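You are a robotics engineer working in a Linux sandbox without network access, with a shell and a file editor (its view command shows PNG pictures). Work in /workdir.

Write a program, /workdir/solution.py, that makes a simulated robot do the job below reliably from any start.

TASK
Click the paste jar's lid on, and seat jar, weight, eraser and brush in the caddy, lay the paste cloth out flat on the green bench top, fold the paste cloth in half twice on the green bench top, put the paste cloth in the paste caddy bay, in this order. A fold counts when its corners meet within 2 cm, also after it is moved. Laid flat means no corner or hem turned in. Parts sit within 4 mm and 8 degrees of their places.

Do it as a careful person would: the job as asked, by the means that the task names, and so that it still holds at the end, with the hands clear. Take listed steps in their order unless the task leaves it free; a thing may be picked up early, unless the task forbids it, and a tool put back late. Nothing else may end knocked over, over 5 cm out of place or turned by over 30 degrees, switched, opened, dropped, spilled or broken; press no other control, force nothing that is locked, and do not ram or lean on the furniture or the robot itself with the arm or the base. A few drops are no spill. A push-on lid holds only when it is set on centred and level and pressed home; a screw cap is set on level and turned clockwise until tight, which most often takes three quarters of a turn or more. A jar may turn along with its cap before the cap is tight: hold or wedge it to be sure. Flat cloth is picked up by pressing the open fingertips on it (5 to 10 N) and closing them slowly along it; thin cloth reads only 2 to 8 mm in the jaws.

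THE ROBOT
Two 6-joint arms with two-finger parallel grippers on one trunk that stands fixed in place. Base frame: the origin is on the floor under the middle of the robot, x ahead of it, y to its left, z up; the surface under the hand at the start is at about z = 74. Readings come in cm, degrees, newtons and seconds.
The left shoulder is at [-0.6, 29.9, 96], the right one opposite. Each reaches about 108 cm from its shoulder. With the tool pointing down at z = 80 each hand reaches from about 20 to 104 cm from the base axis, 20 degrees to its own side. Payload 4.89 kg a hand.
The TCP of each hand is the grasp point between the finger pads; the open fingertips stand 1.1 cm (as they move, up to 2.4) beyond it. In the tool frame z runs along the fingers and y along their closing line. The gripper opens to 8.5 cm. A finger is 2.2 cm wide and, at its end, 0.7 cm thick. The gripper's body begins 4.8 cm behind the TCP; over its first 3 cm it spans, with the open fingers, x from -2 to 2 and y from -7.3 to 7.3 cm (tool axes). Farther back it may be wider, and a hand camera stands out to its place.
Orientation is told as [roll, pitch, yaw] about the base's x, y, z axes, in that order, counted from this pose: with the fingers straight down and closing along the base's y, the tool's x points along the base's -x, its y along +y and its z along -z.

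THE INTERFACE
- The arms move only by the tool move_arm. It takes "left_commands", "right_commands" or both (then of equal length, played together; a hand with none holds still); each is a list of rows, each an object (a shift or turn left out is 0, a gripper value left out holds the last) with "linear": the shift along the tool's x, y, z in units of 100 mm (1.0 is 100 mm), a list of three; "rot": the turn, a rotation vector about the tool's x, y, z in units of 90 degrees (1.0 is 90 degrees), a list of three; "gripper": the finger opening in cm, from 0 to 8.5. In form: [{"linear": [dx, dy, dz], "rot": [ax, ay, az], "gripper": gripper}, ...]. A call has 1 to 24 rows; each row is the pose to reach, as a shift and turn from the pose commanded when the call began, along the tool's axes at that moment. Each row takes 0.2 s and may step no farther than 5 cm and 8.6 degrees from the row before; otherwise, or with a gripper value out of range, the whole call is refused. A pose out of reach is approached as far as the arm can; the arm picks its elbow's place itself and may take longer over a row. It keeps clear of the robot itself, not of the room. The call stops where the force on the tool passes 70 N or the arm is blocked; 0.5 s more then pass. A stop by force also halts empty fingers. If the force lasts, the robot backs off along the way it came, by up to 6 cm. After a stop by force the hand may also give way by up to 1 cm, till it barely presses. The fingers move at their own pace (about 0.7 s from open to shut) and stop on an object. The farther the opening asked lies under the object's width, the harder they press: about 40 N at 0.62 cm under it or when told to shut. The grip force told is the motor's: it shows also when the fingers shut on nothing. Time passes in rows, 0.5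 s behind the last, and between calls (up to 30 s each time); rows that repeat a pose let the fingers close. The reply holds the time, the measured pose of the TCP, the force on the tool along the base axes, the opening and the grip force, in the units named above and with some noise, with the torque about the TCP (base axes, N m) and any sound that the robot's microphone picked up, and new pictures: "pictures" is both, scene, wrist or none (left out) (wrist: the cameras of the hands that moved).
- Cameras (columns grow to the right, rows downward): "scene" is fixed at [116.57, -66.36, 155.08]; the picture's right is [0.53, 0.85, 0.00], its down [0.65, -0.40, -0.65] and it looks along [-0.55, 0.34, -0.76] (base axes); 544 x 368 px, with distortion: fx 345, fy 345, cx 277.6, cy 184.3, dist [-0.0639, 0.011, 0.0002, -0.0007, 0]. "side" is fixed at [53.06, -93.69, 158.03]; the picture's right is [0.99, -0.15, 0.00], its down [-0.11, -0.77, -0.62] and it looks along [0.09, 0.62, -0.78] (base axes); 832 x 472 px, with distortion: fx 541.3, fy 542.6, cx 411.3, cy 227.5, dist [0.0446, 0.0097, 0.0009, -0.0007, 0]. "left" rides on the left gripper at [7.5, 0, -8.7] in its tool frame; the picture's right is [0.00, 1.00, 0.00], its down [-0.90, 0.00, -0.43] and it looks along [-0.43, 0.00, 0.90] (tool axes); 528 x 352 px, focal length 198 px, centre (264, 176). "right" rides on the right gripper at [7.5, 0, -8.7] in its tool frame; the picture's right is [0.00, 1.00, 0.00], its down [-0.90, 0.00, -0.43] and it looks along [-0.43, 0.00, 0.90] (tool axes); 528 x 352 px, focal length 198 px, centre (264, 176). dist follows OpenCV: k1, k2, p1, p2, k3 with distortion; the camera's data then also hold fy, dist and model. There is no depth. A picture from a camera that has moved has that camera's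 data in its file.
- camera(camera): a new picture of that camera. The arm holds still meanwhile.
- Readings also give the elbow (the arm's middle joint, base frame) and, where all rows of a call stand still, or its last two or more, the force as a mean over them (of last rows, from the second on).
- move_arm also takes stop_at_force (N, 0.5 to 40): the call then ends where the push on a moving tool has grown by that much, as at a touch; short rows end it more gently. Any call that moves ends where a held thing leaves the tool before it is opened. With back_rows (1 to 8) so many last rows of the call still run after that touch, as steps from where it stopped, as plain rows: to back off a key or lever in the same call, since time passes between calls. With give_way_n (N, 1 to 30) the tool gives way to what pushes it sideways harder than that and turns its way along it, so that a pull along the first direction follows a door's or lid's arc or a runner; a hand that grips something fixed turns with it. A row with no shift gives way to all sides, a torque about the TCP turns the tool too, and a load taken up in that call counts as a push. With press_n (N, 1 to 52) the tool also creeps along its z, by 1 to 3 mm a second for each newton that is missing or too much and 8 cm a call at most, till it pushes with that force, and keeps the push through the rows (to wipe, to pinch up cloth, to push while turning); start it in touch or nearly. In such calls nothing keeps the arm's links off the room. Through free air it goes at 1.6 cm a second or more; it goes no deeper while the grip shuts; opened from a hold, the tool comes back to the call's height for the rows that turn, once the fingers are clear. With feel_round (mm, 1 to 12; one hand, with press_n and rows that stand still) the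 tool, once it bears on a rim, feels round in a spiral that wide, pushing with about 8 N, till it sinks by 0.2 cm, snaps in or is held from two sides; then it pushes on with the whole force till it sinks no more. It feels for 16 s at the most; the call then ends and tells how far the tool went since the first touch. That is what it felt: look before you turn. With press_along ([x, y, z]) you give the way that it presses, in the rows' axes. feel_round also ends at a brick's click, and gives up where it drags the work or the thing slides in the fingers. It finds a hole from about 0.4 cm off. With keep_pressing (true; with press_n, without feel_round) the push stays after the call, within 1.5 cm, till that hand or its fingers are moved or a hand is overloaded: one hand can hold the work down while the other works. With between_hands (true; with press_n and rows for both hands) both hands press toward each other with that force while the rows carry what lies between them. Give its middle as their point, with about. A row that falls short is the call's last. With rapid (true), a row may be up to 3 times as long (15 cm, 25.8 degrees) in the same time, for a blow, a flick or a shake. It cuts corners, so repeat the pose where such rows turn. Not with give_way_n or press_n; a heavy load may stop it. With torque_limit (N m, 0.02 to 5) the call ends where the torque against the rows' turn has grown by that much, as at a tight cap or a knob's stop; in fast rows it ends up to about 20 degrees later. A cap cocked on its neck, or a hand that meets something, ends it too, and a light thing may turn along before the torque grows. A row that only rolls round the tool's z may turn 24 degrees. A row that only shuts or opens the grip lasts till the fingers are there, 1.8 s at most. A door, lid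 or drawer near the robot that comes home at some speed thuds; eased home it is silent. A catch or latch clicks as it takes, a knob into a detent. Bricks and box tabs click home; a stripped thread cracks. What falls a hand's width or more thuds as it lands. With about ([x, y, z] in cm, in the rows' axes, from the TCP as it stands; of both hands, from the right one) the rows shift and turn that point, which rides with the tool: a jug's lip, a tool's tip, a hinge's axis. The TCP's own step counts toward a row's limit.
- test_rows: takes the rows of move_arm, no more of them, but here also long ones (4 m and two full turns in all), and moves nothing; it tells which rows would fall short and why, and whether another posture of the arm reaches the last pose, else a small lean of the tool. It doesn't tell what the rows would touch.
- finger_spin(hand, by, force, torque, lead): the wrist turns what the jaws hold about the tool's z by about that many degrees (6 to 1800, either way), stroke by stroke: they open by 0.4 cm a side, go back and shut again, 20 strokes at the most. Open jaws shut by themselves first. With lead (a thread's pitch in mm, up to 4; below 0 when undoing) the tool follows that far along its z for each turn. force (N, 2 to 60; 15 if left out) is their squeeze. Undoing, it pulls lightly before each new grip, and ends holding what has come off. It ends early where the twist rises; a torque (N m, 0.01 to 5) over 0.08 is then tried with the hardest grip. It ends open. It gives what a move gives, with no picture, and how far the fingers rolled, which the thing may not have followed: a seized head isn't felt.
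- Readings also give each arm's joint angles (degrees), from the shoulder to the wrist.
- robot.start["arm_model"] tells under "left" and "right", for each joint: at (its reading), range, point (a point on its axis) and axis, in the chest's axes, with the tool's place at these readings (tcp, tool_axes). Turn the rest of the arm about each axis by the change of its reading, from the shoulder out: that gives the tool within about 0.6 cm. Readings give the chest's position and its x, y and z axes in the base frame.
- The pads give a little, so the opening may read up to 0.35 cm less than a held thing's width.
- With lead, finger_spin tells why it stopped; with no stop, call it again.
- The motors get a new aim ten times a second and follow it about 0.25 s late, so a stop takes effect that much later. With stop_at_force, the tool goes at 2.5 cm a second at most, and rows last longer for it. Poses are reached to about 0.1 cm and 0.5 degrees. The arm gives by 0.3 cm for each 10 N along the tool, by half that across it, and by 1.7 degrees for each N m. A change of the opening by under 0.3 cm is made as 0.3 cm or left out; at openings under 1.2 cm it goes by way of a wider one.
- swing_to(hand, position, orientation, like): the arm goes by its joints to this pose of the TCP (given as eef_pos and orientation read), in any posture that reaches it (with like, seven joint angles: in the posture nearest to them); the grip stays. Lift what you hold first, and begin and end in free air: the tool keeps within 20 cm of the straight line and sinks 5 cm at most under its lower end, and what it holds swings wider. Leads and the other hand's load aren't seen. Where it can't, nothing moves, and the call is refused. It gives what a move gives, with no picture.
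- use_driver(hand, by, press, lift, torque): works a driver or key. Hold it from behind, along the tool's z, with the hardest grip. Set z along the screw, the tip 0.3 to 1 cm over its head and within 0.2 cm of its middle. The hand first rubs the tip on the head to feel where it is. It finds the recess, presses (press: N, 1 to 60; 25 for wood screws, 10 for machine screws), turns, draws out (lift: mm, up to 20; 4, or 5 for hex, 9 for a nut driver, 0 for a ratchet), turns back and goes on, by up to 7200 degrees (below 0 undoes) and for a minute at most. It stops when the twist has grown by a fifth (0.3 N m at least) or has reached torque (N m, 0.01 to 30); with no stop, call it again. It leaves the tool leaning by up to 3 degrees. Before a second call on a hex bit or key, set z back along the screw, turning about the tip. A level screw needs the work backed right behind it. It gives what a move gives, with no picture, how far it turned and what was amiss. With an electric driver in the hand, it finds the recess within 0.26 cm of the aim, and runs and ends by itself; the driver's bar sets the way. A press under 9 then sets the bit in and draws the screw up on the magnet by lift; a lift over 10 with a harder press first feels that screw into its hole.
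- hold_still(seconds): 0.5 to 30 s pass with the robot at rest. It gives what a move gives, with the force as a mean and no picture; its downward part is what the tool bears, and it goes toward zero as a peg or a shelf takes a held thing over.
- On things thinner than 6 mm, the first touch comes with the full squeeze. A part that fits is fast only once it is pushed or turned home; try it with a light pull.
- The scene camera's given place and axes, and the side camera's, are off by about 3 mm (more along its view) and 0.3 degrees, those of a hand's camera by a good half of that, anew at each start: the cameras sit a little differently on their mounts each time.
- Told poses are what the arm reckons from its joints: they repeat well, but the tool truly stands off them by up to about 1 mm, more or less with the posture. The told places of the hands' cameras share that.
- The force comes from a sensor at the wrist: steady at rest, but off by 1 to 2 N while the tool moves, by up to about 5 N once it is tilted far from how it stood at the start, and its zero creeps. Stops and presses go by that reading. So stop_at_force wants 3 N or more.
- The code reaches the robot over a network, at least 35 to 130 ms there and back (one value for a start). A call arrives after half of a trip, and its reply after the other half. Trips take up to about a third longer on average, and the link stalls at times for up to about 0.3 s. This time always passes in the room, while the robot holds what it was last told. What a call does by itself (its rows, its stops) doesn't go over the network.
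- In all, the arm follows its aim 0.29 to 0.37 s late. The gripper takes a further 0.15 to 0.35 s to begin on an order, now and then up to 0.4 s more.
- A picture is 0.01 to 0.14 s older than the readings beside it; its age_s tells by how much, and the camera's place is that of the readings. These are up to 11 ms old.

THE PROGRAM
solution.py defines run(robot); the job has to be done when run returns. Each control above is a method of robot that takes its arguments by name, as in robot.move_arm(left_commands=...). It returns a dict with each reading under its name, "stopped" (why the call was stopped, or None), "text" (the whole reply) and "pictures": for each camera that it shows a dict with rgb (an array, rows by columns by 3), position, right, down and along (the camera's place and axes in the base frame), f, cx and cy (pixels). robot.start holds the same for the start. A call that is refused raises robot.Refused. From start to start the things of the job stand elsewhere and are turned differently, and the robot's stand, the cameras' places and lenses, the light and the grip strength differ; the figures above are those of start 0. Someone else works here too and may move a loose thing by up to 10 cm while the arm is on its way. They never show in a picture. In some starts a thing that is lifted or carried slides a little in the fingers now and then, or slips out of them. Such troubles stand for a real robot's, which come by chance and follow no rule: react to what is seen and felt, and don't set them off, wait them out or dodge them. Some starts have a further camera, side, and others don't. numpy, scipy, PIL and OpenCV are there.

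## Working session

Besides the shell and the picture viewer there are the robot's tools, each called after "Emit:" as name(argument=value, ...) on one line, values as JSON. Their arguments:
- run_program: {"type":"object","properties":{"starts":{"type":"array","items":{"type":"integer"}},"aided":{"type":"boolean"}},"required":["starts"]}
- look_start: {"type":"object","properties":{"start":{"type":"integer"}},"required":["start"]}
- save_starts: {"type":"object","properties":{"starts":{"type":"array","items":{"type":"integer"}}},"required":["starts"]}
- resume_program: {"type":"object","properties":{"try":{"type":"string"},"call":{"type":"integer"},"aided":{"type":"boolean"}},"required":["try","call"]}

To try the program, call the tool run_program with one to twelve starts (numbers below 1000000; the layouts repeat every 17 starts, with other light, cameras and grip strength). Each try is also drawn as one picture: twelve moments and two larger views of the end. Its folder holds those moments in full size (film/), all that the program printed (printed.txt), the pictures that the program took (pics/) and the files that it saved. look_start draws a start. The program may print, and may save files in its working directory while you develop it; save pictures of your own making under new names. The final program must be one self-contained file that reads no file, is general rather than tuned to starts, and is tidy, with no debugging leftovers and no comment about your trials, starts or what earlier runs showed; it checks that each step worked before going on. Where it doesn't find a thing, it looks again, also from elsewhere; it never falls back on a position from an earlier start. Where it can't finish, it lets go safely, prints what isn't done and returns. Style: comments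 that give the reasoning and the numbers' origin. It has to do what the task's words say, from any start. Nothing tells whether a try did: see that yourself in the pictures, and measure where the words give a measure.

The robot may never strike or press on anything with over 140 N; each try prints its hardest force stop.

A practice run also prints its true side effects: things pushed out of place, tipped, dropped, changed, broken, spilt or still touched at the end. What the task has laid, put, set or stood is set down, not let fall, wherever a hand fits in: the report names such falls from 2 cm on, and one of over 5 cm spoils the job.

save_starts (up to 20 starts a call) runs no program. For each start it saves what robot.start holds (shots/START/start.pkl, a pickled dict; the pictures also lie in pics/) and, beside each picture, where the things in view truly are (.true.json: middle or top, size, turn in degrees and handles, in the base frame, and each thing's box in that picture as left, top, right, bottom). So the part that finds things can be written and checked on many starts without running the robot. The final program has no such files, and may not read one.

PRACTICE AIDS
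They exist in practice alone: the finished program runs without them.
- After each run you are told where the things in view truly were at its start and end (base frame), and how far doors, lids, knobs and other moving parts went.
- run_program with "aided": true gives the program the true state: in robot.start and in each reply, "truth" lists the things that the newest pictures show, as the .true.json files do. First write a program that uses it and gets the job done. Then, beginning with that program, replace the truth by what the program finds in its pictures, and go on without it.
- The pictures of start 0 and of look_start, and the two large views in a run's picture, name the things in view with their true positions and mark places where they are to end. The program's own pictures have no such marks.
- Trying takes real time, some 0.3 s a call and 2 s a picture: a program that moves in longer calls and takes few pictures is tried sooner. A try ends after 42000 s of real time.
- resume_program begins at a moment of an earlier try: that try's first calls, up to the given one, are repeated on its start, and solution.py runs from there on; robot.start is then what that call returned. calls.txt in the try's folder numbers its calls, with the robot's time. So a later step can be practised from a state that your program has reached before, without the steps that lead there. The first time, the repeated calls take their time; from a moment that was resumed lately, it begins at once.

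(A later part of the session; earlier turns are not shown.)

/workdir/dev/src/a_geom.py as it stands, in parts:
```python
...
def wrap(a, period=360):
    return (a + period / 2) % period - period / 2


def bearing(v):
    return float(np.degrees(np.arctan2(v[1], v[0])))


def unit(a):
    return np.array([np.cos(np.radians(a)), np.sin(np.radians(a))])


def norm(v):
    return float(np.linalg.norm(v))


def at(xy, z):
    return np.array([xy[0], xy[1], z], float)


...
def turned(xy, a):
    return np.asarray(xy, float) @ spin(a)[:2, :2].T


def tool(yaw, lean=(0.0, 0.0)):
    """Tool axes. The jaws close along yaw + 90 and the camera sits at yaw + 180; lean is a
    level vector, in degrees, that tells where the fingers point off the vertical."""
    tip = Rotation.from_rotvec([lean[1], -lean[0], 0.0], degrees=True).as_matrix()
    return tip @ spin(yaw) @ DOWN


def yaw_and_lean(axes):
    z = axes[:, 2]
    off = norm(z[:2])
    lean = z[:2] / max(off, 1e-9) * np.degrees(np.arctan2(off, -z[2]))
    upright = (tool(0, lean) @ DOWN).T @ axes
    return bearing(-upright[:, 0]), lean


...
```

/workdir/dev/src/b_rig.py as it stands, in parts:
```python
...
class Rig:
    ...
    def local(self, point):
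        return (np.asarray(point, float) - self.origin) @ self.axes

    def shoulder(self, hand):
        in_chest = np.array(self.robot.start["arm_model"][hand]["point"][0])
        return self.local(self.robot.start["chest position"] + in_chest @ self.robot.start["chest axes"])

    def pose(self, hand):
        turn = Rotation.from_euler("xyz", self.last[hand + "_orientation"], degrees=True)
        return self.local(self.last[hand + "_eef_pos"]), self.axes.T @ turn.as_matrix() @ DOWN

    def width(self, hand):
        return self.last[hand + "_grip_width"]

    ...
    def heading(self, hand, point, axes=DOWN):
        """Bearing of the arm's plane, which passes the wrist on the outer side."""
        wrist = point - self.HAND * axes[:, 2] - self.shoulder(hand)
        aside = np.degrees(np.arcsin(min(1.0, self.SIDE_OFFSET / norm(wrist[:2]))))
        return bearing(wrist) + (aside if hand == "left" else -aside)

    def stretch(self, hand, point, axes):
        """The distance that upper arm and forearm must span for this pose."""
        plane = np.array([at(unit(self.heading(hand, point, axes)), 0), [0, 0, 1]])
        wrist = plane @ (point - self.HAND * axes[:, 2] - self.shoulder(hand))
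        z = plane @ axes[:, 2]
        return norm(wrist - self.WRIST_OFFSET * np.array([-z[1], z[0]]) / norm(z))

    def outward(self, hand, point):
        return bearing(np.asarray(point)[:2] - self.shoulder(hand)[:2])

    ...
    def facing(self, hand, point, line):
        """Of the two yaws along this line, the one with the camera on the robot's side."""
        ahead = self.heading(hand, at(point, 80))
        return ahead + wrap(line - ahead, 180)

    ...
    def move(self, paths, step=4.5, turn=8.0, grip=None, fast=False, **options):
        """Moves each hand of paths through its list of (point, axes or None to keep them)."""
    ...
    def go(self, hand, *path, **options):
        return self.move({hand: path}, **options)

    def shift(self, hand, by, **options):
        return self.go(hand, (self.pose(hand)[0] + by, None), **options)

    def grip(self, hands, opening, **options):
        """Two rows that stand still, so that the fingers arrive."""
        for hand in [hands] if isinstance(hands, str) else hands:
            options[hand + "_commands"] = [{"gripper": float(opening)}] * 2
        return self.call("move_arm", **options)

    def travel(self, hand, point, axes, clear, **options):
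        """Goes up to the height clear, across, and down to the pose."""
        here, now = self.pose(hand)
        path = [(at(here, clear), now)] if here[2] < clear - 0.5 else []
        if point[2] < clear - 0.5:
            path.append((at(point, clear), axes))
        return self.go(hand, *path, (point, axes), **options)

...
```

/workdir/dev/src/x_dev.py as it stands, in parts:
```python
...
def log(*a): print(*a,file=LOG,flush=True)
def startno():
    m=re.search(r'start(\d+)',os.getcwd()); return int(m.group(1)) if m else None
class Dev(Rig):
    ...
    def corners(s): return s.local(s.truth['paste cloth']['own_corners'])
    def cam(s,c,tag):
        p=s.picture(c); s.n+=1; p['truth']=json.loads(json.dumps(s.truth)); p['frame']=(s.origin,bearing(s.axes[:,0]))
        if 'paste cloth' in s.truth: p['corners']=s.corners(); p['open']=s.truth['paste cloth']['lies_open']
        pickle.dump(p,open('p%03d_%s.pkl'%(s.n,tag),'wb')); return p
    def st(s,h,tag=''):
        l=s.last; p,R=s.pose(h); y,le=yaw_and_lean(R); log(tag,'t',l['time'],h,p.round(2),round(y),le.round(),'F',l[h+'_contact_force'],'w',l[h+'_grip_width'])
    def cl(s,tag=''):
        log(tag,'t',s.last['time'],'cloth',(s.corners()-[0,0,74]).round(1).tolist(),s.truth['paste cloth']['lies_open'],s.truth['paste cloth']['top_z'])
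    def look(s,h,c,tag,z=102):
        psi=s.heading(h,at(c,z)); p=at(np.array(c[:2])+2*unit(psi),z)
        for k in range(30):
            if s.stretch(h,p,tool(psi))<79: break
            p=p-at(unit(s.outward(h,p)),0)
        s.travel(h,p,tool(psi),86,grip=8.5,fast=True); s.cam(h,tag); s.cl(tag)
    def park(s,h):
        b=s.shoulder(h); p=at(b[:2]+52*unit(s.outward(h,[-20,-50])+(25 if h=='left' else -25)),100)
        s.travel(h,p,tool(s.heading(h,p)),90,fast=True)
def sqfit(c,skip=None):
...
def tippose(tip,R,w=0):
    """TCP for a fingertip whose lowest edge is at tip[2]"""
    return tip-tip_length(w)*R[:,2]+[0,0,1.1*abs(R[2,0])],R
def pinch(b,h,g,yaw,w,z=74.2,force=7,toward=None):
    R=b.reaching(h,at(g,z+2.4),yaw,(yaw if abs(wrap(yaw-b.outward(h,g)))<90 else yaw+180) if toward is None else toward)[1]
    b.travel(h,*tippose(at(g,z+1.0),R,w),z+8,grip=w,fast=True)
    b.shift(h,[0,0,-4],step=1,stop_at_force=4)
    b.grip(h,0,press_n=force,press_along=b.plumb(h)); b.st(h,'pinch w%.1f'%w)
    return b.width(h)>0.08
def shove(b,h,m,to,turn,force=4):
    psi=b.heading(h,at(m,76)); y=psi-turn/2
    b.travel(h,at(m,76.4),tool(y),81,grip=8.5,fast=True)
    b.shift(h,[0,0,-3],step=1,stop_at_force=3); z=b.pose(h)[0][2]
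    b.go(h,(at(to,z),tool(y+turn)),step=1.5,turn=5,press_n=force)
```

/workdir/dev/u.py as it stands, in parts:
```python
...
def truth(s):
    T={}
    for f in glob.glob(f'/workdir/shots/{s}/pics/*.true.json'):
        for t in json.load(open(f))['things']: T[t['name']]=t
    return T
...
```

```bash
cd /workdir; cat > dev/e2.py <<'E'
STARTS=[0,4,5,8,12,13,1,2,3,10,11,19]
def push_tray(b,d):
    t=b.truth['drip tray']; c=b.local(t['centre']); a=wrap(t['yaw']-bearing(b.axes[:,0]),90)
    g=c[:2]+turned([-9.85,7.5],a); h='right'; R=tool(b.facing(h,g,a+90))
    b.travel(h,at(g,77.3),R,84,grip=2.5,fast=True); b.grip(h,0); b.st(h,'tray')
    b.shift(h,[-3-g[0],0,0],step=2); b.grip(h,2.5); b.shift(h,[0,0,7])
def drag(b,h,g,lie,kind,yd,off=-40,tilt=0):
    d,w,yaw={'D':(3.3,2.5,lie+90),'X':(2.0,3,lie),'Y':(2.7,3,lie)}[kind]
    yaw=b.facing(h,g,yaw)
    if kind=='D' and abs(wrap(yaw+off-lie-b.heading(h,at([-39,yd],90))))>150: yaw+=180
    for k in range(3):
        p=g+unit(lie)*(d+.4*k)
        if pinch(b,h,p,yaw,w+.6*k,74.6,8,toward=b.outward(h,p)):
            b.shift(h,[0,0,5])
            if b.width(h)>.08: break
        b.go(h,(at(p,82),None),grip=w)
    y1=yaw+off-lie; rc=b.reaching
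    b.go(h,rc(h,at(p,95),yaw),rc(h,at(p-[6,0],112),yaw),rc(h,[-39,yd,112],y1),step=4.8)
    b.cam('scene','hang')
    Re=tool(y1,[-tilt,0])
    if b.stretch(h,np.array([-7,yd,77.5]),Re)>80: Re=rc(h,[-7,yd,77.5],y1)[1]
    b.go(h,rc(h,[-39,yd,79],y1),rc(h,[-30,yd,78],y1),tippose(np.array([-7.5,yd,75]),Re),step=3)
    b.grip(h,3); p,R=b.pose(h); b.go(h,(p-3*R[:,2]+[0,0,2],None))
def square_up(b,h,to,turn=None):
    _,m,a,Q,e=sqfit(b.corners(),1); t=wrap(45-a,90)
    if turn: t=wrap(turn-bearing(Q[1]-m))
    log('square',m.round(1),round(a),round(t),e.round(1))
    if abs(t)<3 and norm(m-to)<1: return True
    shove(b,h,m,to,t*1.1); b.look(h,to,'shoved')
def fold1(b,H,kyaw,tilt,w):
    _,m,a,Q,e=sqfit(b.corners(),1); C=b.corners()[:,:2]
    pick=lambda v:int(np.argmax((Q-m)@v)); J={'left':(pick([-1,1]),pick([-1,-1])),'right':(pick([1,1]),pick([1,-1]))}; plan={}
    for h,(i,j) in J.items():
        dg=bearing(m-Q[i]); yaw=b.facing(h,Q[i],dg)
        for k in range(3):
            g=b.corners()[i][:2]+(2+.3*k)*unit(dg)
            if pinch(b,h,g,yaw,w+.5*k):
                b.shift(h,[0,0,1]); b.cam(h,'pinched')
                if b.width(h)>.08: break
            b.go(h,(at(g,80),None),grip=w); b.cam(h,'missed')
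        plan[h]=g,yaw,j
    _,m,a,Q,e=sqfit(b.corners(),1); paths={}
    for h,(g,yaw,j) in plan.items():
        g1=Q[j]+2*unit(bearing(m-Q[j])); y1=yaw+kyaw*(-1 if h=='left' else 1); l0=yaw_and_lean(b.pose(h)[1])[1]
        l1=np.array([0,tilt*1.])
        while b.stretch(h,*tippose(at(g1,75.2),tool(y1,l1)))>79.5 and norm(l1)<55: l1=l1+2*unit(b.outward(h,g1))
        log(h,'end lean',l1.round()); paths[h]=[]
        for t in np.linspace(0,1,13)[1:]:
            s=(1-np.cos(np.pi*t))/2
            paths[h].append(tippose(at(g+(g1-g)*s,75.1+H*np.sin(np.pi*t)),tool(yaw+(y1-yaw)*s,l0+(l1-l0)*s)))
    b.move(paths,step=3); b.cam('right','held'); b.cl('held'); b.st('left'); b.st('right')
    b.grip(['left','right'],2.5)
    b.move({h:[(b.pose(h)[0]-4*b.pose(h)[1][:,2]+[0,0,3],None)] for h in paths})
    b.park('left'); b.look('right',m-[0,6],'fold1',z=97); C=b.corners()
    log('FOLD1',[round(norm(C[i]-C[j]),1) for i,j in J.values()],[(C[i]-C[j]).round(1).tolist() for i,j in J.values()]); return J
def fold2(b,J,across,w,d,H,tilt):
    C=b.corners()[:,:2]; far=C[list(J['right'])].mean(0); near=C[list(J['left'])].mean(0); u=(near-far)/norm(near-far); v=turned(u,-90); a=bearing(u); h='right'
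    g=far+d*u+5.8*v; g1=near-d*u+5.8*v; yaw=b.facing(h,g,a if across else a+90)
    if not across: yaw=a-90
    for k in range(2):
        if pinch(b,h,g,yaw,w+k,74.4,8): break
        b.go(h,(at(g,80),None),grip=w)
    path=[]
    for t in np.linspace(0,1,13)[1:]:
        s=(1-np.cos(np.pi*t))/2; path.append(tippose(at(g+(g1-g)*s,74.6+s+H*np.sin(np.pi*t)),tool(yaw,-u*tilt*s)))
    b.go(h,*path,step=3); b.cam(h,'held2'); b.cl('held2'); b.grip(h,w); p,R=b.pose(h); b.go(h,(p-4*R[:,2]+[0,0,3],None))
    b.look(h,near-6*u+6*v,'fold2',z=92); C=b.corners(); log('FOLD2',round(max(norm(p-q) for p in C for q in C),1))
def run(robot):
    b=Dev(robot); t0=time.time(); k=STARTS.index(startno()); skew=b.shoulder('left')[0]<-100
    h='right' if skew or norm(b.shoulder('right')[:2]-[-4,-44])<norm(b.shoulder('left')[:2]-[-4,-44]) else 'left'
    b.park('left' if h=='right' else 'right')
    b.look(h,[-3,-36],'tray',z=98)
    if skew: push_tray(b,0); b.look(h,[4,-36],'tray2',z=98)
    yd=-37 if skew else -60.5
    drag(b,h,b.corners()[1][:2],52,'XYD'[k%3],yd,tilt=[0,35][k//3%2])
    if h=='left': b.park(h); h='right'
    b.look(h,[-20,yd],'laid'); to=np.array([-18.,yd])
    square_up(b,h,to,-45); square_up(b,h,to)
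    J=fold1(b,[6,9][k%2],[90,0,45][k//2%3],[0,25][k//6],2.5)
    fold2(b,J,*[(0,3,2.2,8,35),(1,4,2,8,35),(0,5,2.8,6,45),(1,7,2,6,45)][k%4])
    print(time.time()-t0,b.last['time'])
E
cat > mk.sh <<'E'
#!/bin/bash
cd /workdir; cat "$@" > solution.py; python3 -m py_compile solution.py
E
chmod +x mk.sh; ./mk.sh dev/src/a_geom.py dev/src/b_rig.py dev/src/x_dev.py dev/e2.py
```

```text
(no output)
```

Emit:
run_program(starts=[0,4,5,8,12,13,1,2,3,10,11,19], aided=true)

```text
start 0: the program ran to its end; ended at 115 s after 76 calls; force stops 1, the hardest at 70 N; side effects: rinse tray was pushed out of place; picture: runs/008_start0/film.png
truly, at the start (base frame, cm): paste jar middle [76.4, -13.6, 76.4], turned 132.0 degrees; brass weight middle [75.6, -24.3, 76.1], turned -46.0 degrees; eraser middle [51.8, -52.8, 75.4], turned -99.0 degrees; paste brush middle [63.8, -26.1, 74.6], turned 152.0 degrees; jar lid middle [72.1, -30.5, 74.6], turned 140.0 degrees; paste cloth middle [65.7, -66.0, 75.9], its own corners [[66.5, -56.8, 74.5], [54.5, -67.3, 74.5], [59.5, -71.2, 76.0], [73.5, -69.7, 74.1]], 38% lying open; green bench top top [59.4, -79.2, 74.0], turned -135.0 degrees; paste caddy bay top [88.5, -38.8, 74.8], turned -135.0 degrees; second right window handle middle [89.4, -0.5, 117.7], turned to 0.0 degrees (shut 0.0, open 90.0); drip tray middle [62.7, -63.1, 74.9], turned -133.0 degrees; letter k block middle [51.3, -75.6, 76.0], turned -135.0 degrees
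truly, at the end (base frame, cm): paste jar middle [76.4, -13.6, 76.4], turned 132.0 degrees; brass weight middle [75.6, -24.3, 76.1], turned -46.0 degrees; eraser middle [56.5, -54.0, 75.4], turned -64.0 degrees; paste brush middle [63.8, -26.1, 74.6], turned 152.0 degrees; jar lid middle [72.1, -30.5, 74.6], turned 140.0 degrees; paste cloth middle [46.3, -49.9, 74.8], its own corners [[40.6, -54.3, 74.5], [57.3, -56.0, 76.4], [46.5, -57.5, 74.4], [39.2, -38.0, 68.6]], 34% lying open; green bench top top [59.4, -79.2, 74.0], turned -135.0 degrees; paste caddy bay top [88.5, -38.8, 74.8], turned -135.0 degrees; letter k block middle [51.3, -75.6, 76.0], turned -135.0 degrees; drip tray middle [68.6, -68.9, 74.9], turned -133.0 degrees; letter m block middle [47.9, -79.0, 76.0], turned -135.0 degrees; letter o block middle [54.7, -79.0, 76.0], turned -135.0 degrees; paste caddy middle [84.9, -42.4, 75.7], turned -135.0 degrees; letter r block middle [51.3, -82.4, 76.0], turned -135.0 degrees; type spacer middle [44.5, -82.4, 75.8], turned -135.0 degrees; type board middle [51.3, -82.4, 74.6], turned -135.0 degrees
truly, parts that move: second right window handle turns from 0 (shut) to 90 (open) degrees: 0 at the start, 0 to 0 on the way, 0 at the end
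756.2073445320129 114.9

start 4: the program crashed; ended at 114 s after 73 calls; force stops 0; side effects: rinse tray was pushed out of place; picture: runs/008_start4/film.png
truly, at the start (base frame, cm): paste jar middle [83.3, -10.4, 76.4], turned -155.0 degrees; brass weight middle [56.5, -38.2, 76.1], turned 136.0 degrees; eraser middle [66.4, -36.8, 75.4], turned 37.0 degrees; paste brush middle [72.5, -20.8, 74.6], turned -45.0 degrees; jar lid middle [72.3, -29.7, 74.6], turned 164.0 degrees; paste cloth middle [73.1, -58.6, 75.9], its own corners [[73.3, -50.8, 74.5], [61.4, -59.7, 74.5], [67.0, -64.0, 76.9], [80.1, -61.7, 74.1]], 38% lying open; green bench top top [66.5, -72.1, 74.0], turned -135.0 degrees; paste caddy bay top [95.5, -31.7, 74.8], turned -135.0 degrees; letter m block middle [54.9, -71.9, 76.0], turned -135.0 degrees; letter k block middle [58.3, -68.5, 76.0], turned -135.0 degrees; type spacer middle [51.5, -75.3, 75.8], turned -135.0 degrees; letter r block middle [58.3, -75.3, 76.0], turned -135.0 degrees; letter o block middle [61.7, -71.9, 76.0], turned -135.0 degrees; letter e block middle [54.9, -78.7, 76.0], turned -135.0 degrees; type board middle [58.3, -75.3, 74.6], turned -135.0 degrees; drip tray middle [70.2, -55.1, 74.9], turned -131.0 degrees
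truly, at the end (base frame, cm): paste jar middle [83.3, -10.4, 76.4], turned -155.0 degrees; brass weight middle [57.2, -37.5, 76.2], turned 139.0 degrees; eraser middle [66.4, -36.8, 75.4], turned 37.0 degrees; paste brush middle [72.5, -20.8, 74.6], turned -45.0 degrees; jar lid middle [72.3, -29.7, 74.6], turned 164.0 degrees; paste cloth middle [59.3, -45.0, 74.9], its own corners [[62.1, -37.5, 74.6], [62.4, -59.8, 75.9], [44.7, -42.2, 74.3], [57.3, -39.6, 75.8]], 48% lying open; green bench top top [66.5, -72.1, 74.0], turned -135.0 degrees; paste caddy bay top [95.5, -31.7, 74.8], turned -135.0 degrees; letter k block middle [58.3, -68.5, 76.0], turned -135.0 degrees; drip tray middle [76.3, -61.3, 74.9], turned -131.0 degrees; letter o block middle [61.7, -71.9, 76.0], turned -135.0 degrees; letter m block middle [54.9, -71.9, 76.0], turned -135.0 degrees; letter r block middle [58.3, -75.3, 76.0], turned -135.0 degrees; type board middle [58.3, -75.3, 74.6], turned -135.0 degrees; type spacer middle [51.5, -75.3, 75.8], turned -135.0 degrees; letter e block middle [54.9, -78.7, 76.0], turned -135.0 degrees
Traceback (most recent call last):
  File "solution.py", line 345, in run
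    J=fold1(b,[6,9][k%2],[90,0,45][k//2%3],[0,25][k//6],2.5)
  File "solution.py", line 317, in fold1
    b.move(paths,step=3); b.cam('right','held'); b.cl('held'); b.st('left'); b.st('right')
    ~~~~~~^^^^^^^^^^^^^^
  File "solution.py", line 173, in move
    reply = self.call("move_arm", **options)
  File "solution.py", line 222, in call
    o=super().call(c,**a); s.tr(o)
  File "solution.py", line 93, in call
    reply = getattr(self.robot, control)(**arguments)
Refused: row 1 steps farther than a row can; nothing moved

start 5: the program ran to its end; ended at 114 s after 84 calls; force stops 0; side effects: rinse tray was pushed out of place; picture: runs/008_start5/film.png
truly, at the start (base frame, cm): paste jar middle [82.8, -20.5, 76.4], turned -27.0 degrees; brass weight middle [46.5, -51.9, 76.1], turned -118.0 degrees; eraser middle [73.4, -31.2, 75.4], turned 64.0 degrees; paste brush middle [53.0, -44.8, 74.6], turned -109.0 degrees; jar lid middle [64.7, -33.3, 74.6], turned 21.0 degrees; paste cloth middle [65.6, -65.4, 76.1], its own corners [[66.6, -57.0, 74.5], [54.5, -67.4, 74.5], [59.8, -71.1, 76.5], [73.8, -68.3, 75.8]], 35% lying open; green bench top top [59.4, -79.2, 74.0], turned -135.0 degrees; paste caddy bay top [88.5, -38.8, 74.8], turned -135.0 degrees; second right window handle middle [89.4, -0.5, 117.7], turned to 0.0 degrees (shut 0.0, open 90.0); letter k block middle [51.3, -75.6, 76.0], turned -135.0 degrees; letter m block middle [47.9, -79.0, 76.0], turned -135.0 degrees; type spacer middle [44.5, -82.4, 75.8], turned -135.0 degrees; drip tray middle [64.8, -63.5, 74.9], turned -139.0 degrees; letter o block middle [54.7, -79.0, 76.0], turned -135.0 degrees; letter r block middle [51.3, -82.4, 76.0], turned -135.0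 degrees; type board middle [51.3, -82.4, 74.6], turned -135.0 degrees
truly, at the end (base frame, cm): paste jar middle [82.8, -20.5, 76.4], turned -27.0 degrees; brass weight middle [43.1, -56.9, 76.2], turned -152.0 degrees; eraser middle [73.4, -31.2, 75.4], turned 64.0 degrees; paste brush middle [52.5, -50.7, 74.6], turned -131.0 degrees; jar lid middle [64.7, -33.3, 74.6], turned 21.0 degrees; paste cloth middle [43.9, -47.9, 74.1], its own corners [[54.3, -40.6, 74.1], [49.9, -58.1, 76.5], [44.6, -41.1, 74.7], [35.6, -43.9, 64.2]], 45% lying open; green bench top top [59.4, -79.2, 74.0], turned -135.0 degrees; paste caddy bay top [88.5, -38.8, 74.8], turned -135.0 degrees; letter k block middle [51.3, -75.6, 76.0], turned -135.0 degrees; letter m block middle [47.9, -79.0, 76.0], turned -135.0 degrees; drip tray middle [68.8, -67.5, 74.9], turned -139.0 degrees; paste caddy middle [84.9, -42.4, 75.7], turned -135.0 degrees; type spacer middle [44.5, -82.4, 75.8], turned -135.0 degrees; letter o block middle [54.7, -79.0, 76.0], turned -135.0 degrees; letter r block middle [51.3, -82.4, 76.0], turned -135.0 degrees; type board middle [51.3, -82.4, 74.6], turned -135.0 degrees
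truly, parts that move: second right window handle turns from 0 (shut) to 90 (open) degrees: 0 at the start, 0 to 0 on the way, 0 at the end
967.9246892929077 114.0

start 8: the program ran to its end; ended at 114 s after 76 calls; force stops 0; side effects: rinse tray was pushed out of place; picture: runs/008_start8/film.png
truly, at the start (base frame, cm): paste jar middle [87.0, -18.0, 76.4], turned -37.0 degrees; brass weight middle [75.4, -17.1, 76.1], turned 174.0 degrees; eraser middle [59.2, -37.0, 75.4], turned -107.0 degrees; paste brush middle [63.8, -23.7, 74.6], turned 113.0 degrees; jar lid middle [71.7, -29.1, 74.6], turned 7.0 degrees; paste cloth middle [73.4, -58.8, 75.9], its own corners [[73.5, -50.9, 74.5], [61.7, -60.0, 74.5], [67.9, -64.5, 76.8], [80.7, -62.1, 74.5]], 39% lying open; green bench top top [66.5, -72.1, 74.0], turned -135.0 degrees; paste caddy bay top [95.5, -31.7, 74.8], turned -135.0 degrees; letter k block middle [58.3, -68.5, 76.0], turned -135.0 degrees; letter m block middle [54.9, -71.9, 76.0], turned -135.0 degrees; letter o block middle [61.7, -71.9, 76.0], turned -135.0 degrees; type spacer middle [51.5, -75.3, 75.8], turned -135.0 degrees; drip tray middle [70.9, -56.0, 74.9], turned -130.0 degrees; letter r block middle [58.3, -75.3, 76.0], turned -135.0 degrees; type board middle [58.3, -75.3, 74.6], turned -135.0 degrees; letter e block middle [54.9, -78.7, 76.0], turned -135.0 degrees
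truly, at the end (base frame, cm): paste jar middle [87.0, -18.0, 76.4], turned -37.0 degrees; brass weight middle [75.4, -17.1, 76.1], turned 174.0 degrees; eraser middle [62.4, -37.8, 75.4], turned -59.0 degrees; paste brush middle [63.9, -23.8, 74.6], turned 114.0 degrees; jar lid middle [71.7, -29.1, 74.6], turned 7.0 degrees; paste cloth middle [56.7, -45.3, 74.7], its own corners [[66.2, -39.7, 76.0], [61.3, -57.1, 77.0], [52.0, -39.4, 74.2], [56.6, -30.1, 74.2]], 55% lying open; green bench top top [66.5, -72.1, 74.0], turned -135.0 degrees; paste caddy bay top [95.5, -31.7, 74.8], turned -135.0 degrees; drip tray middle [76.3, -61.5, 74.9], turned -130.0 degrees; letter k block middle [58.3, -68.5, 76.0], turned -135.0 degrees; paste caddy middle [91.9, -35.4, 75.7], turned -135.0 degrees; letter m block middle [54.9, -71.9, 76.0], turned -135.0 degrees; type board middle [58.3, -75.3, 74.6], turned -135.0 degrees; letter e block middle [54.9, -78.7, 76.0], turned -135.0 degrees
775.1035616397858 113.9

start 12: the program ran to its end; ended at 109 s after 81 calls; force stops 0; side effects: rinse tray was pushed out of place; picture: runs/008_start12/film.png
truly, at the start (base frame, cm): paste jar middle [51.1, -40.9, 76.4], turned -26.0 degrees; brass weight middle [60.2, -32.2, 76.1], turned 35.0 degrees; eraser middle [62.9, -41.2, 75.4], turned 179.0 degrees; paste brush middle [78.3, -19.6, 74.6], turned -8.0 degrees; jar lid middle [72.9, -31.5, 74.6], turned 154.0 degrees; paste cloth middle [65.8, -65.5, 75.9], its own corners [[66.1, -57.5, 74.5], [54.5, -67.2, 74.5], [59.7, -70.9, 76.0], [72.8, -68.0, 75.5]], 38% lying open; green bench top top [59.4, -79.2, 74.0], turned -135.0 degrees; paste caddy bay top [88.5, -38.8, 74.8], turned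 -135.0 degrees; drip tray middle [62.6, -63.9, 74.9], turned -133.0 degrees; second right window handle middle [89.4, -0.5, 117.7], turned to 0.0 degrees (shut 0.0, open 90.0); letter k block middle [51.3, -75.6, 76.0], turned -135.0 degrees; letter m block middle [47.9, -79.0, 76.0], turned -135.0 degrees; letter o block middle [54.7, -79.0, 76.0], turned -135.0 degrees; letter r block middle [51.3, -82.4, 76.0], turned -135.0 degrees; type spacer middle [44.5, -82.4, 75.8], turned -135.0 degrees; type board middle [51.3, -82.4, 74.6], turned -135.0 degrees
truly, at the end (base frame, cm): paste jar middle [51.1, -40.9, 76.4], turned -26.0 degrees; brass weight middle [60.2, -32.2, 76.1], turned 35.0 degrees; eraser middle [62.9, -41.2, 75.4], turned 179.0 degrees; paste brush middle [78.3, -19.6, 74.6], turned -8.0 degrees; jar lid middle [72.9, -31.5, 74.6], turned 154.0 degrees; paste cloth middle [51.5, -52.8, 74.7], its own corners [[57.6, -45.6, 74.4], [53.9, -66.4, 78.1], [35.6, -52.0, 74.3], [46.6, -45.5, 74.1]], 58% lying open; green bench top top [59.4, -79.2, 74.0], turned -135.0 degrees; paste caddy bay top [88.5, -38.8, 74.8], turned -135.0 degrees; letter k block middle [51.3, -75.6, 76.0], turned -135.0 degrees; drip tray middle [68.2, -69.3, 74.9], turned -133.0 degrees; letter m block middle [47.9, -79.0, 76.0], turned -135.0 degrees; letter o block middle [54.7, -79.0, 76.0], turned -135.0 degrees; paste caddy middle [84.9, -42.4, 75.7], turned -135.0 degrees; type spacer middle [44.5, -82.4, 75.8], turned -135.0 degrees; letter r block middle [51.3, -82.4, 76.0], turned -135.0 degrees; type board middle [51.3, -82.4, 74.6], turned -135.0 degrees
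truly, parts that move: second right window handle turns from 0 (shut) to 90 (open) degrees: 0 at the start, 0 to 0 on the way, 0 at the end
672.438841342926 109.4

start 13: the program ran to its end; ended at 119 s after 72 calls; force stops 1, the hardest at 79 N; side effects: rinse tray was pushed out of place; picture: runs/008_start13/film.png
truly, at the start (base frame, cm): paste jar middle [80.0, -23.2, 76.4], turned 95.0 degrees; brass weight middle [85.5, -15.2, 76.1], turned 151.0 degrees; eraser middle [62.9, -43.8, 75.4], turned 127.0 degrees; paste brush middle [63.9, -27.1, 74.6], turned -82.0 degrees; jar lid middle [53.7, -48.5, 74.6], turned 41.0 degrees; paste cloth middle [73.3, -58.7, 75.9], its own corners [[73.5, -51.1, 74.5], [61.7, -60.0, 74.5], [67.6, -64.3, 76.8], [81.4, -61.6, 74.5]], 39% lying open; green bench top top [66.5, -72.1, 74.0], turned -135.0 degrees; paste caddy bay top [95.5, -31.7, 74.8], turned -135.0 degrees; letter m block middle [54.9, -71.9, 76.0], turned -135.0 degrees; type spacer middle [51.5, -75.3, 75.8], turned -135.0 degrees; letter k block middle [58.3, -68.5, 76.0], turned -135.0 degrees; letter r block middle [58.3, -75.3, 76.0], turned -135.0 degrees; letter e block middle [54.9, -78.7, 76.0], turned -135.0 degrees; letter o block middle [61.7, -71.9, 76.0], turned -135.0 degrees; type board middle [58.3, -75.3, 74.6], turned -135.0 degrees; type chase middle [41.8, -87.6, 75.5], turned -135.0 degrees
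truly, at the end (base frame, cm): paste jar middle [80.0, -23.2, 76.4], turned 95.0 degrees; brass weight middle [85.5, -15.2, 76.1], turned 151.0 degrees; eraser middle [63.7, -44.2, 75.4], turned 131.0 degrees; paste brush middle [64.8, -27.0, 74.6], turned -77.0 degrees; jar lid middle [56.4, -55.3, 74.6], turned -9.0 degrees; paste cloth middle [50.6, -41.4, 76.1], its own corners [[45.6, -35.9, 75.9], [58.5, -43.7, 77.1], [41.5, -48.0, 74.4], [42.4, -44.1, 74.2]], 35% lying open; green bench top top [66.5, -72.1, 74.0], turned -135.0 degrees; paste caddy bay top [95.5, -31.7, 74.8], turned -135.0 degrees; letter k block middle [58.3, -68.5, 76.0], turned -135.0 degrees; letter m block middle [54.9, -71.9, 76.0], turned -135.0 degrees; letter o block middle [61.7, -71.9, 76.0], turned -135.0 degrees; drip tray middle [76.6, -61.0, 74.9], turned -131.0 degrees; type spacer middle [51.5, -75.3, 75.8], turned -135.0 degrees; letter r block middle [58.3, -75.3, 76.0], turned -135.0 degrees; type board middle [58.3, -75.3, 74.6], turned -135.0 degrees; letter e block middle [54.9, -78.7, 76.0], turned -135.0 degrees
941.5258684158325 118.5

start 1: the program crashed; ended at 97 s after 62 calls; force stops 0; side effects: paste cloth is still touched; picture: runs/008_start1/film.png
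truly, at the start (base frame, cm): paste jar middle [73.3, 22.2, 76.4], turned -110.0 degrees; brass weight middle [73.2, 1.2, 76.1], turned 59.0 degrees; eraser middle [66.6, 31.8, 75.4], turned 1.0 degrees; paste brush middle [72.5, 45.3, 74.6], turned 152.0 degrees; jar lid middle [69.0, 12.6, 74.6], turned -31.0 degrees; paste cloth middle [92.9, 4.8, 76.0], its own corners [[87.1, 11.6, 74.5], [86.0, -3.9, 74.5], [94.3, -4.8, 76.6], [101.4, 8.6, 74.1]], 38% lying open; green bench top top [98.0, -9.0, 74.0], turned -90.0 degrees; paste caddy bay top [90.0, 40.1, 74.8], turned -90.0 degrees; second right window handle middle [63.6, 67.8, 117.7], turned to 0.0 degrees (shut 0.0, open 90.0); paste caddy middle [90.0, 35.0, 75.7], turned -90.0 degrees
truly, at the end (base frame, cm): paste jar middle [73.3, 22.2, 76.4], turned -110.0 degrees; brass weight middle [73.2, 1.2, 76.1], turned 59.0 degrees; eraser middle [66.6, 31.8, 75.4], turned 1.0 degrees; paste brush middle [72.5, 45.3, 74.6], turned 152.0 degrees; jar lid middle [69.0, 12.6, 74.6], turned -31.0 degrees; paste cloth middle [71.8, -27.4, 74.8], its own corners [[68.1, -18.9, 74.2], [87.4, -32.0, 75.5], [71.8, -18.5, 74.1], [57.4, -23.8, 74.1]], 42% lying open; green bench top top [98.0, -9.0, 74.0], turned -90.0 degrees; paste caddy bay top [90.0, 40.1, 74.8], turned -90.0 degrees; type spacer middle [89.7, -21.8, 75.8], turned -90.0 degrees; letter m block middle [89.7, -17.0, 76.0], turned -90.0 degrees; letter k block middle [89.7, -12.2, 76.0], turned -90.0 degrees; letter e block middle [94.5, -21.8, 76.0], turned -90.0 degrees; letter r block middle [94.5, -17.0, 76.0], turned -90.0 degrees; type board middle [94.5, -17.0, 74.6], turned -90.0 degrees; letter o block middle [94.5, -12.2, 76.0],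 turned -90.0 degrees; type chase middle [91.5, -37.4, 75.5], turned -90.0 degrees
truly, parts that move: second right window handle turns from 0 (shut) to 90 (open) degrees: 0 at the start, 0 to 0 on the way, 0 at the end
Traceback (most recent call last):
  File "solution.py", line 345, in run
    J=fold1(b,[6,9][k%2],[90,0,45][k//2%3],[0,25][k//6],2.5)
  File "solution.py", line 317, in fold1
    b.move(paths,step=3); b.cam('right','held'); b.cl('held'); b.st('left'); b.st('right')
    ~~~~~~^^^^^^^^^^^^^^
  File "solution.py", line 173, in move
    reply = self.call("move_arm", **options)
  File "solution.py", line 222, in call
    o=super().call(c,**a); s.tr(o)
  File "solution.py", line 93, in call
    reply = getattr(self.robot, control)(**arguments)
Refused: row 1 steps farther than a row can; nothing moved

start 2: the program ran to its end; ended at 102 s after 69 calls; force stops 0; side effects: none; picture: runs/008_start2/film.png
truly, at the start (base frame, cm): paste jar middle [70.4, 33.2, 76.4], turned 74.0 degrees; brass weight middle [73.6, 20.4, 76.1], turned -116.0 degrees; eraser middle [73.8, 8.6, 75.4], turned -140.0 degrees; paste brush middle [61.3, 33.9, 74.6], turned 166.0 degrees; jar lid middle [64.5, 14.3, 74.6], turned -54.0 degrees; paste cloth middle [93.3, 5.0, 76.0], its own corners [[87.9, 10.7, 74.5], [85.6, -3.8, 74.5], [96.3, -4.8, 76.4], [101.0, 9.2, 75.8]], 42% lying open; green bench top top [98.0, -9.0, 74.0], turned -90.0 degrees; paste caddy bay top [90.0, 40.1, 74.8], turned -90.0 degrees; second right window handle middle [63.6, 67.8, 117.7], turned to 0.0 degrees (shut 0.0, open 90.0); letter k block middle [89.7, -12.2, 76.0], turned -90.0 degrees; letter m block middle [89.7, -17.0, 76.0], turned -90.0 degrees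; type spacer middle [89.7, -21.8, 75.8], turned -90.0 degrees
truly, at the end (base frame, cm): paste jar middle [70.4, 33.2, 76.4], turned 74.0 degrees; brass weight middle [73.6, 20.4, 76.1], turned -116.0 degrees; eraser middle [73.8, 8.6, 75.4], turned -140.0 degrees; paste brush middle [61.3, 33.9, 74.6], turned 166.0 degrees; jar lid middle [64.5, 14.3, 74.6], turned -54.0 degrees; paste cloth middle [72.3, -17.7, 74.3], its own corners [[79.1, -7.2, 74.3], [83.5, -26.2, 78.1], [60.8, -30.3, 74.5], [60.1, -4.8, 74.2]], 82% lying open; green bench top top [98.0, -9.0, 74.0], turned -90.0 degrees; paste caddy bay top [90.0, 40.1, 74.8], turned -90.0 degrees; letter k block middle [89.7, -12.2, 76.0], turned -90.0 degrees; letter m block middle [89.7, -17.0, 76.0], turned -90.0 degrees; type spacer middle [89.7, -21.8, 75.8], turned -90.0 degrees; letter o block middle [94.5, -12.2, 76.0], turned -90.0 degrees; letter r block middle [94.5, -17.0, 76.0], turned -90.0 degrees; type board middle [94.5, -17.0, 74.6], turned -90.0 degrees; letter e block middle [94.5, -21.8, 76.0], turned -90.0 degrees; drip tray middle [90.5, 4.6, 74.9], turned -92.0 degrees
truly, parts that move: second right window handle turns from 0 (shut) to 90 (open) degrees: 0 at the start, 0 to 0 on the way, 0 at the end
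677.7414593696594 101.7

start 3: the program ran to its end; ended at 112 s after 73 calls; force stops 2, the hardest at 81 N; side effects: none; picture: runs/008_start3/film.png
truly, at the start (base frame, cm): paste jar middle [69.4, 43.6, 76.4], turned 100.0 degrees; brass weight middle [69.9, -3.1, 76.1], turned 171.0 degrees; eraser middle [72.0, 3.1, 75.4], turned 69.0 degrees; paste brush middle [65.0, 25.6, 74.6], turned 170.0 degrees; jar lid middle [71.8, 15.3, 74.6], turned 179.0 degrees; paste cloth middle [93.0, 5.3, 76.0], its own corners [[87.6, 11.1, 74.5], [85.9, -3.8, 74.5], [92.6, -2.6, 76.9], [100.4, 8.8, 74.4]], 38% lying open; green bench top top [98.0, -9.0, 74.0], turned -90.0 degrees; paste caddy bay top [90.0, 40.1, 74.8], turned -90.0 degrees; second right window handle middle [63.6, 67.8, 117.7], turned to 0.0 degrees (shut 0.0, open 90.0); letter m block middle [89.7, -17.0, 76.0], turned -90.0 degrees; letter k block middle [89.7, -12.2, 76.0], turned -90.0 degrees; type spacer middle [89.7, -21.8, 75.8], turned -90.0 degrees; paste caddy middle [90.0, 35.0, 75.7], turned -90.0 degrees; letter r block middle [94.5, -17.0, 76.0], turned -90.0 degrees; letter o block middle [94.5, -12.2, 76.0], turned -90.0 degrees; letter e block middle [94.5, -21.8, 76.0], turned -90.0 degrees
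truly, at the end (base frame, cm): paste jar middle [69.4, 43.6, 76.4], turned 100.0 degrees; brass weight middle [69.9, -3.1, 76.1], turned 171.0 degrees; eraser middle [72.0, 3.1, 75.4], turned 69.0 degrees; paste brush middle [65.0, 25.6, 74.6], turned 170.0 degrees; jar lid middle [71.8, 15.3, 74.6], turned 179.0 degrees; paste cloth middle [86.6, 0.3, 75.8], its own corners [[80.8, 3.9, 76.7], [81.0, 0.5, 74.5], [98.7, -4.3, 74.9], [87.0, 7.1, 74.5]], 34% lying open; green bench top top [98.0, -9.0, 74.0], turned -90.0 degrees; paste caddy bay top [90.0, 40.1, 74.8], turned -90.0 degrees; letter o block middle [94.5, -12.2, 76.0], turned -90.0 degrees; letter k block middle [89.7, -12.2, 76.0], turned -90.0 degrees; letter r block middle [94.5, -17.0, 76.0], turned -90.0 degrees; type board middle [94.5, -17.0, 74.6], turned -90.0 degrees; letter m block middle [89.7, -17.0, 76.0], turned -90.0 degrees; drip tray middle [90.6, 6.5, 74.9], turned -93.0 degrees; letter e block middle [94.5, -21.8, 76.0], turned -90.0 degrees; type spacer middle [89.7, -21.8, 75.8], turned -90.0 degrees
truly, parts that move: second right window handle turns from 0 (shut) to 90 (open) degrees: 0 at the start, 0 to 0 on the way, 0 at the end
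705.5576167106628 112.0

start 10: the program ran to its end; ended at 114 s after 65 calls; force stops 0; side effects: none; picture: runs/008_start10/film.png
truly, at the start (base frame, cm): paste jar middle [66.9, 55.5, 76.4], turned 16.0 degrees; brass weight middle [72.8, 30.0, 76.1], turned -96.0 degrees; eraser middle [63.0, 14.8, 75.4], turned -52.0 degrees; paste brush middle [62.8, 39.8, 74.6], turned -15.0 degrees; jar lid middle [70.3, 42.2, 74.6], turned -100.0 degrees; paste cloth middle [92.5, 15.0, 76.0], its own corners [[86.8, 21.4, 74.5], [85.4, 6.1, 74.5], [92.4, 7.1, 76.4], [100.4, 20.2, 74.1]], 37% lying open; green bench top top [98.0, 1.0, 74.0], turned -90.0 degrees; paste caddy bay top [90.0, 50.1, 74.8], turned -90.0 degrees; second right window handle middle [63.6, 77.8, 117.7], turned to 0.0 degrees (shut 0.0, open 90.0); letter m block middle [89.7, -7.0, 76.0], turned -90.0 degrees; letter k block middle [89.7, -2.2, 76.0], turned -90.0 degrees; type spacer middle [89.7, -11.8, 75.8], turned -90.0 degrees
truly, at the end (base frame, cm): paste jar middle [66.9, 55.5, 76.4], turned 16.0 degrees; brass weight middle [72.8, 30.0, 76.1], turned -96.0 degrees; eraser middle [63.0, 14.8, 75.4], turned -52.0 degrees; paste brush middle [62.8, 39.8, 74.6], turned -15.0 degrees; jar lid middle [70.3, 42.2, 74.6], turned -100.0 degrees; paste cloth middle [70.8, -15.1, 74.8], its own corners [[65.2, -7.8, 74.1], [73.0, -14.1, 74.5], [67.8, -10.1, 76.0], [56.0, -15.8, 74.6]], 41% lying open; green bench top top [98.0, 1.0, 74.0], turned -90.0 degrees; paste caddy bay top [90.0, 50.1, 74.8], turned -90.0 degrees; letter m block middle [89.7, -7.0, 76.0], turned -90.0 degrees; type spacer middle [89.7, -11.8, 75.8], turned -90.0 degrees; letter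 k block middle [89.7, -2.2, 76.0], turned -90.0 degrees; letter r block middle [94.5, -7.0, 76.0], turned -90.0 degrees; letter e block middle [94.5, -11.8, 76.0], turned -90.0 degrees; letter o block middle [94.5, -2.2, 76.0], turned -90.0 degrees; type board middle [94.5, -7.0, 74.6], turned -90.0 degrees; letter t block middle [99.3, -11.8, 76.0], turned -90.0 degrees
truly, parts that move: second right window handle turns from 0 (shut) to 90 (open) degrees: 0 at the start, 0 to 0 on the way, 0 at the end
677.4208931922913 113.5

start 11: the program ran to its end; ended at 112 s after 73 calls; force stops 1, the hardest at 79 N; side effects: none; picture: runs/008_start11/film.png
truly, at the start (base frame, cm): paste jar middle [78.1, 46.5, 76.4], turned 8.0 degrees; brass weight middle [77.4, 13.6, 76.1], turned -84.0 degrees; eraser middle [78.0, 54.3, 75.4], turned 62.0 degrees; paste brush middle [72.6, 29.0, 74.6], turned 178.0 degrees; jar lid middle [79.2, 28.6, 74.6], turned -168.0 degrees; paste cloth middle [97.9, 9.7, 75.9], its own corners [[92.8, 16.7, 74.5], [91.2, 1.0, 74.5], [97.6, 1.7, 77.3], [104.6, 14.0, 74.1]], 37% lying open; green bench top top [103.0, -4.0, 74.0], turned -90.0 degrees; paste caddy bay top [95.0, 45.1, 74.8], turned -90.0 degrees; second right window handle middle [68.6, 72.8, 117.7], turned to 0.0 degrees (shut 0.0, open 90.0)
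truly, at the end (base frame, cm): paste jar middle [78.1, 46.5, 76.4], turned 8.0 degrees; brass weight middle [77.4, 13.6, 76.1], turned -84.0 degrees; eraser middle [78.0, 54.3, 75.4], turned 62.0 degrees; paste brush middle [72.6, 29.0, 74.6], turned 178.0 degrees; jar lid middle [79.2, 28.6, 74.6], turned -168.0 degrees; paste cloth middle [97.7, 10.2, 75.6], its own corners [[89.4, 19.2, 74.5], [89.3, 1.4, 74.5], [97.9, 1.0, 76.8], [104.3, 14.0, 74.1]], 44% lying open; green bench top top [103.0, -4.0, 74.0], turned -90.0 degrees; paste caddy bay top [95.0, 45.1, 74.8], turned -90.0 degrees; drip tray middle [93.5, 11.1, 74.9], turned -89.0 degrees; letter k block middle [94.7, -7.2, 76.0], turned -90.0 degrees; letter m block middle [94.7, -12.0, 76.0], turned -90.0 degrees; letter o block middle [99.5, -7.2, 76.0], turned -90.0 degrees; letter r block middle [99.5, -12.0, 76.0], turned -90.0 degrees; type spacer middle [94.7, -16.8, 75.8], turned -90.0 degrees; type board middle [99.5, -12.0, 74.6], turned -90.0 degrees; letter e block middle [99.5, -16.8, 76.0], turned -90.0 degrees
truly, parts that move: second right window handle turns from 0 (shut) to 90 (open) degrees: 0 at the start, 0 to 0 on the way, 0 at the end
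651.1545555591583 111.9

start 19: the program ran to its end; ended at 103 s after 68 calls; force stops 2, the hardest at 156 N; side effects: rinse tray was pushed out of place; picture: runs/008_start19/film.png
truly, at the start (base frame, cm): paste jar middle [70.4, 33.2, 76.4], turned 74.0 degrees; brass weight middle [73.6, 20.4, 76.1], turned -116.0 degrees; eraser middle [73.8, 8.6, 75.4], turned -140.0 degrees; paste brush middle [61.3, 33.9, 74.6], turned 166.0 degrees; jar lid middle [64.5, 14.3, 74.6], turned -54.0 degrees; paste cloth middle [93.3, 5.0, 76.0], its own corners [[87.9, 10.7, 74.5], [85.6, -3.8, 74.5], [96.3, -4.8, 76.4], [101.0, 9.2, 75.8]], 42% lying open; green bench top top [98.0, -9.0, 74.0], turned -90.0 degrees; paste caddy bay top [90.0, 40.1, 74.8], turned -90.0 degrees; second right window handle middle [63.6, 67.8, 117.7], turned to 0.0 degrees (shut 0.0, open 90.0)
truly, at the end (base frame, cm): paste jar middle [70.4, 33.2, 76.4], turned 74.0 degrees; brass weight middle [73.6, 20.4, 76.1], turned -116.0 degrees; eraser middle [73.2, 8.9, 75.4], turned -132.0 degrees; paste brush middle [61.3, 33.9, 74.6], turned 166.0 degrees; jar lid middle [64.5, 14.3, 74.6], turned -54.0 degrees; paste cloth middle [85.0, 0.6, 75.9], its own corners [[82.6, 1.0, 75.4], [74.3, -0.4, 75.0], [94.1, -9.1, 74.1], [89.7, 2.6, 74.9]], 39% lying open; green bench top top [98.0, -9.0, 74.0], turned -90.0 degrees; paste caddy bay top [90.0, 40.1, 74.8], turned -90.0 degrees; drip tray middle [84.2, 3.5, 75.3], turned -109.0 degrees; letter k block middle [89.7, -12.3, 76.0], turned -90.0 degrees; letter o block middle [94.4, -12.3, 76.0], turned -89.0 degrees; letter m block middle [89.7, -17.1, 76.0], turned -90.0 degrees; letter r block middle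 [94.5, -17.1, 76.0], turned -89.0 degrees; type board middle [94.5, -17.1, 74.6], turned -89.0 degrees; type spacer middle [89.7, -21.9, 75.8], turned -90.0 degrees; letter e block middle [94.5, -21.9, 76.0], turned -90.0 degrees
truly, parts that move: second right window handle turns from 0 (shut) to 90 (open) degrees: 0 at the start, 0 to 0 on the way, 0 at the end
710.484429359436 103.1
```

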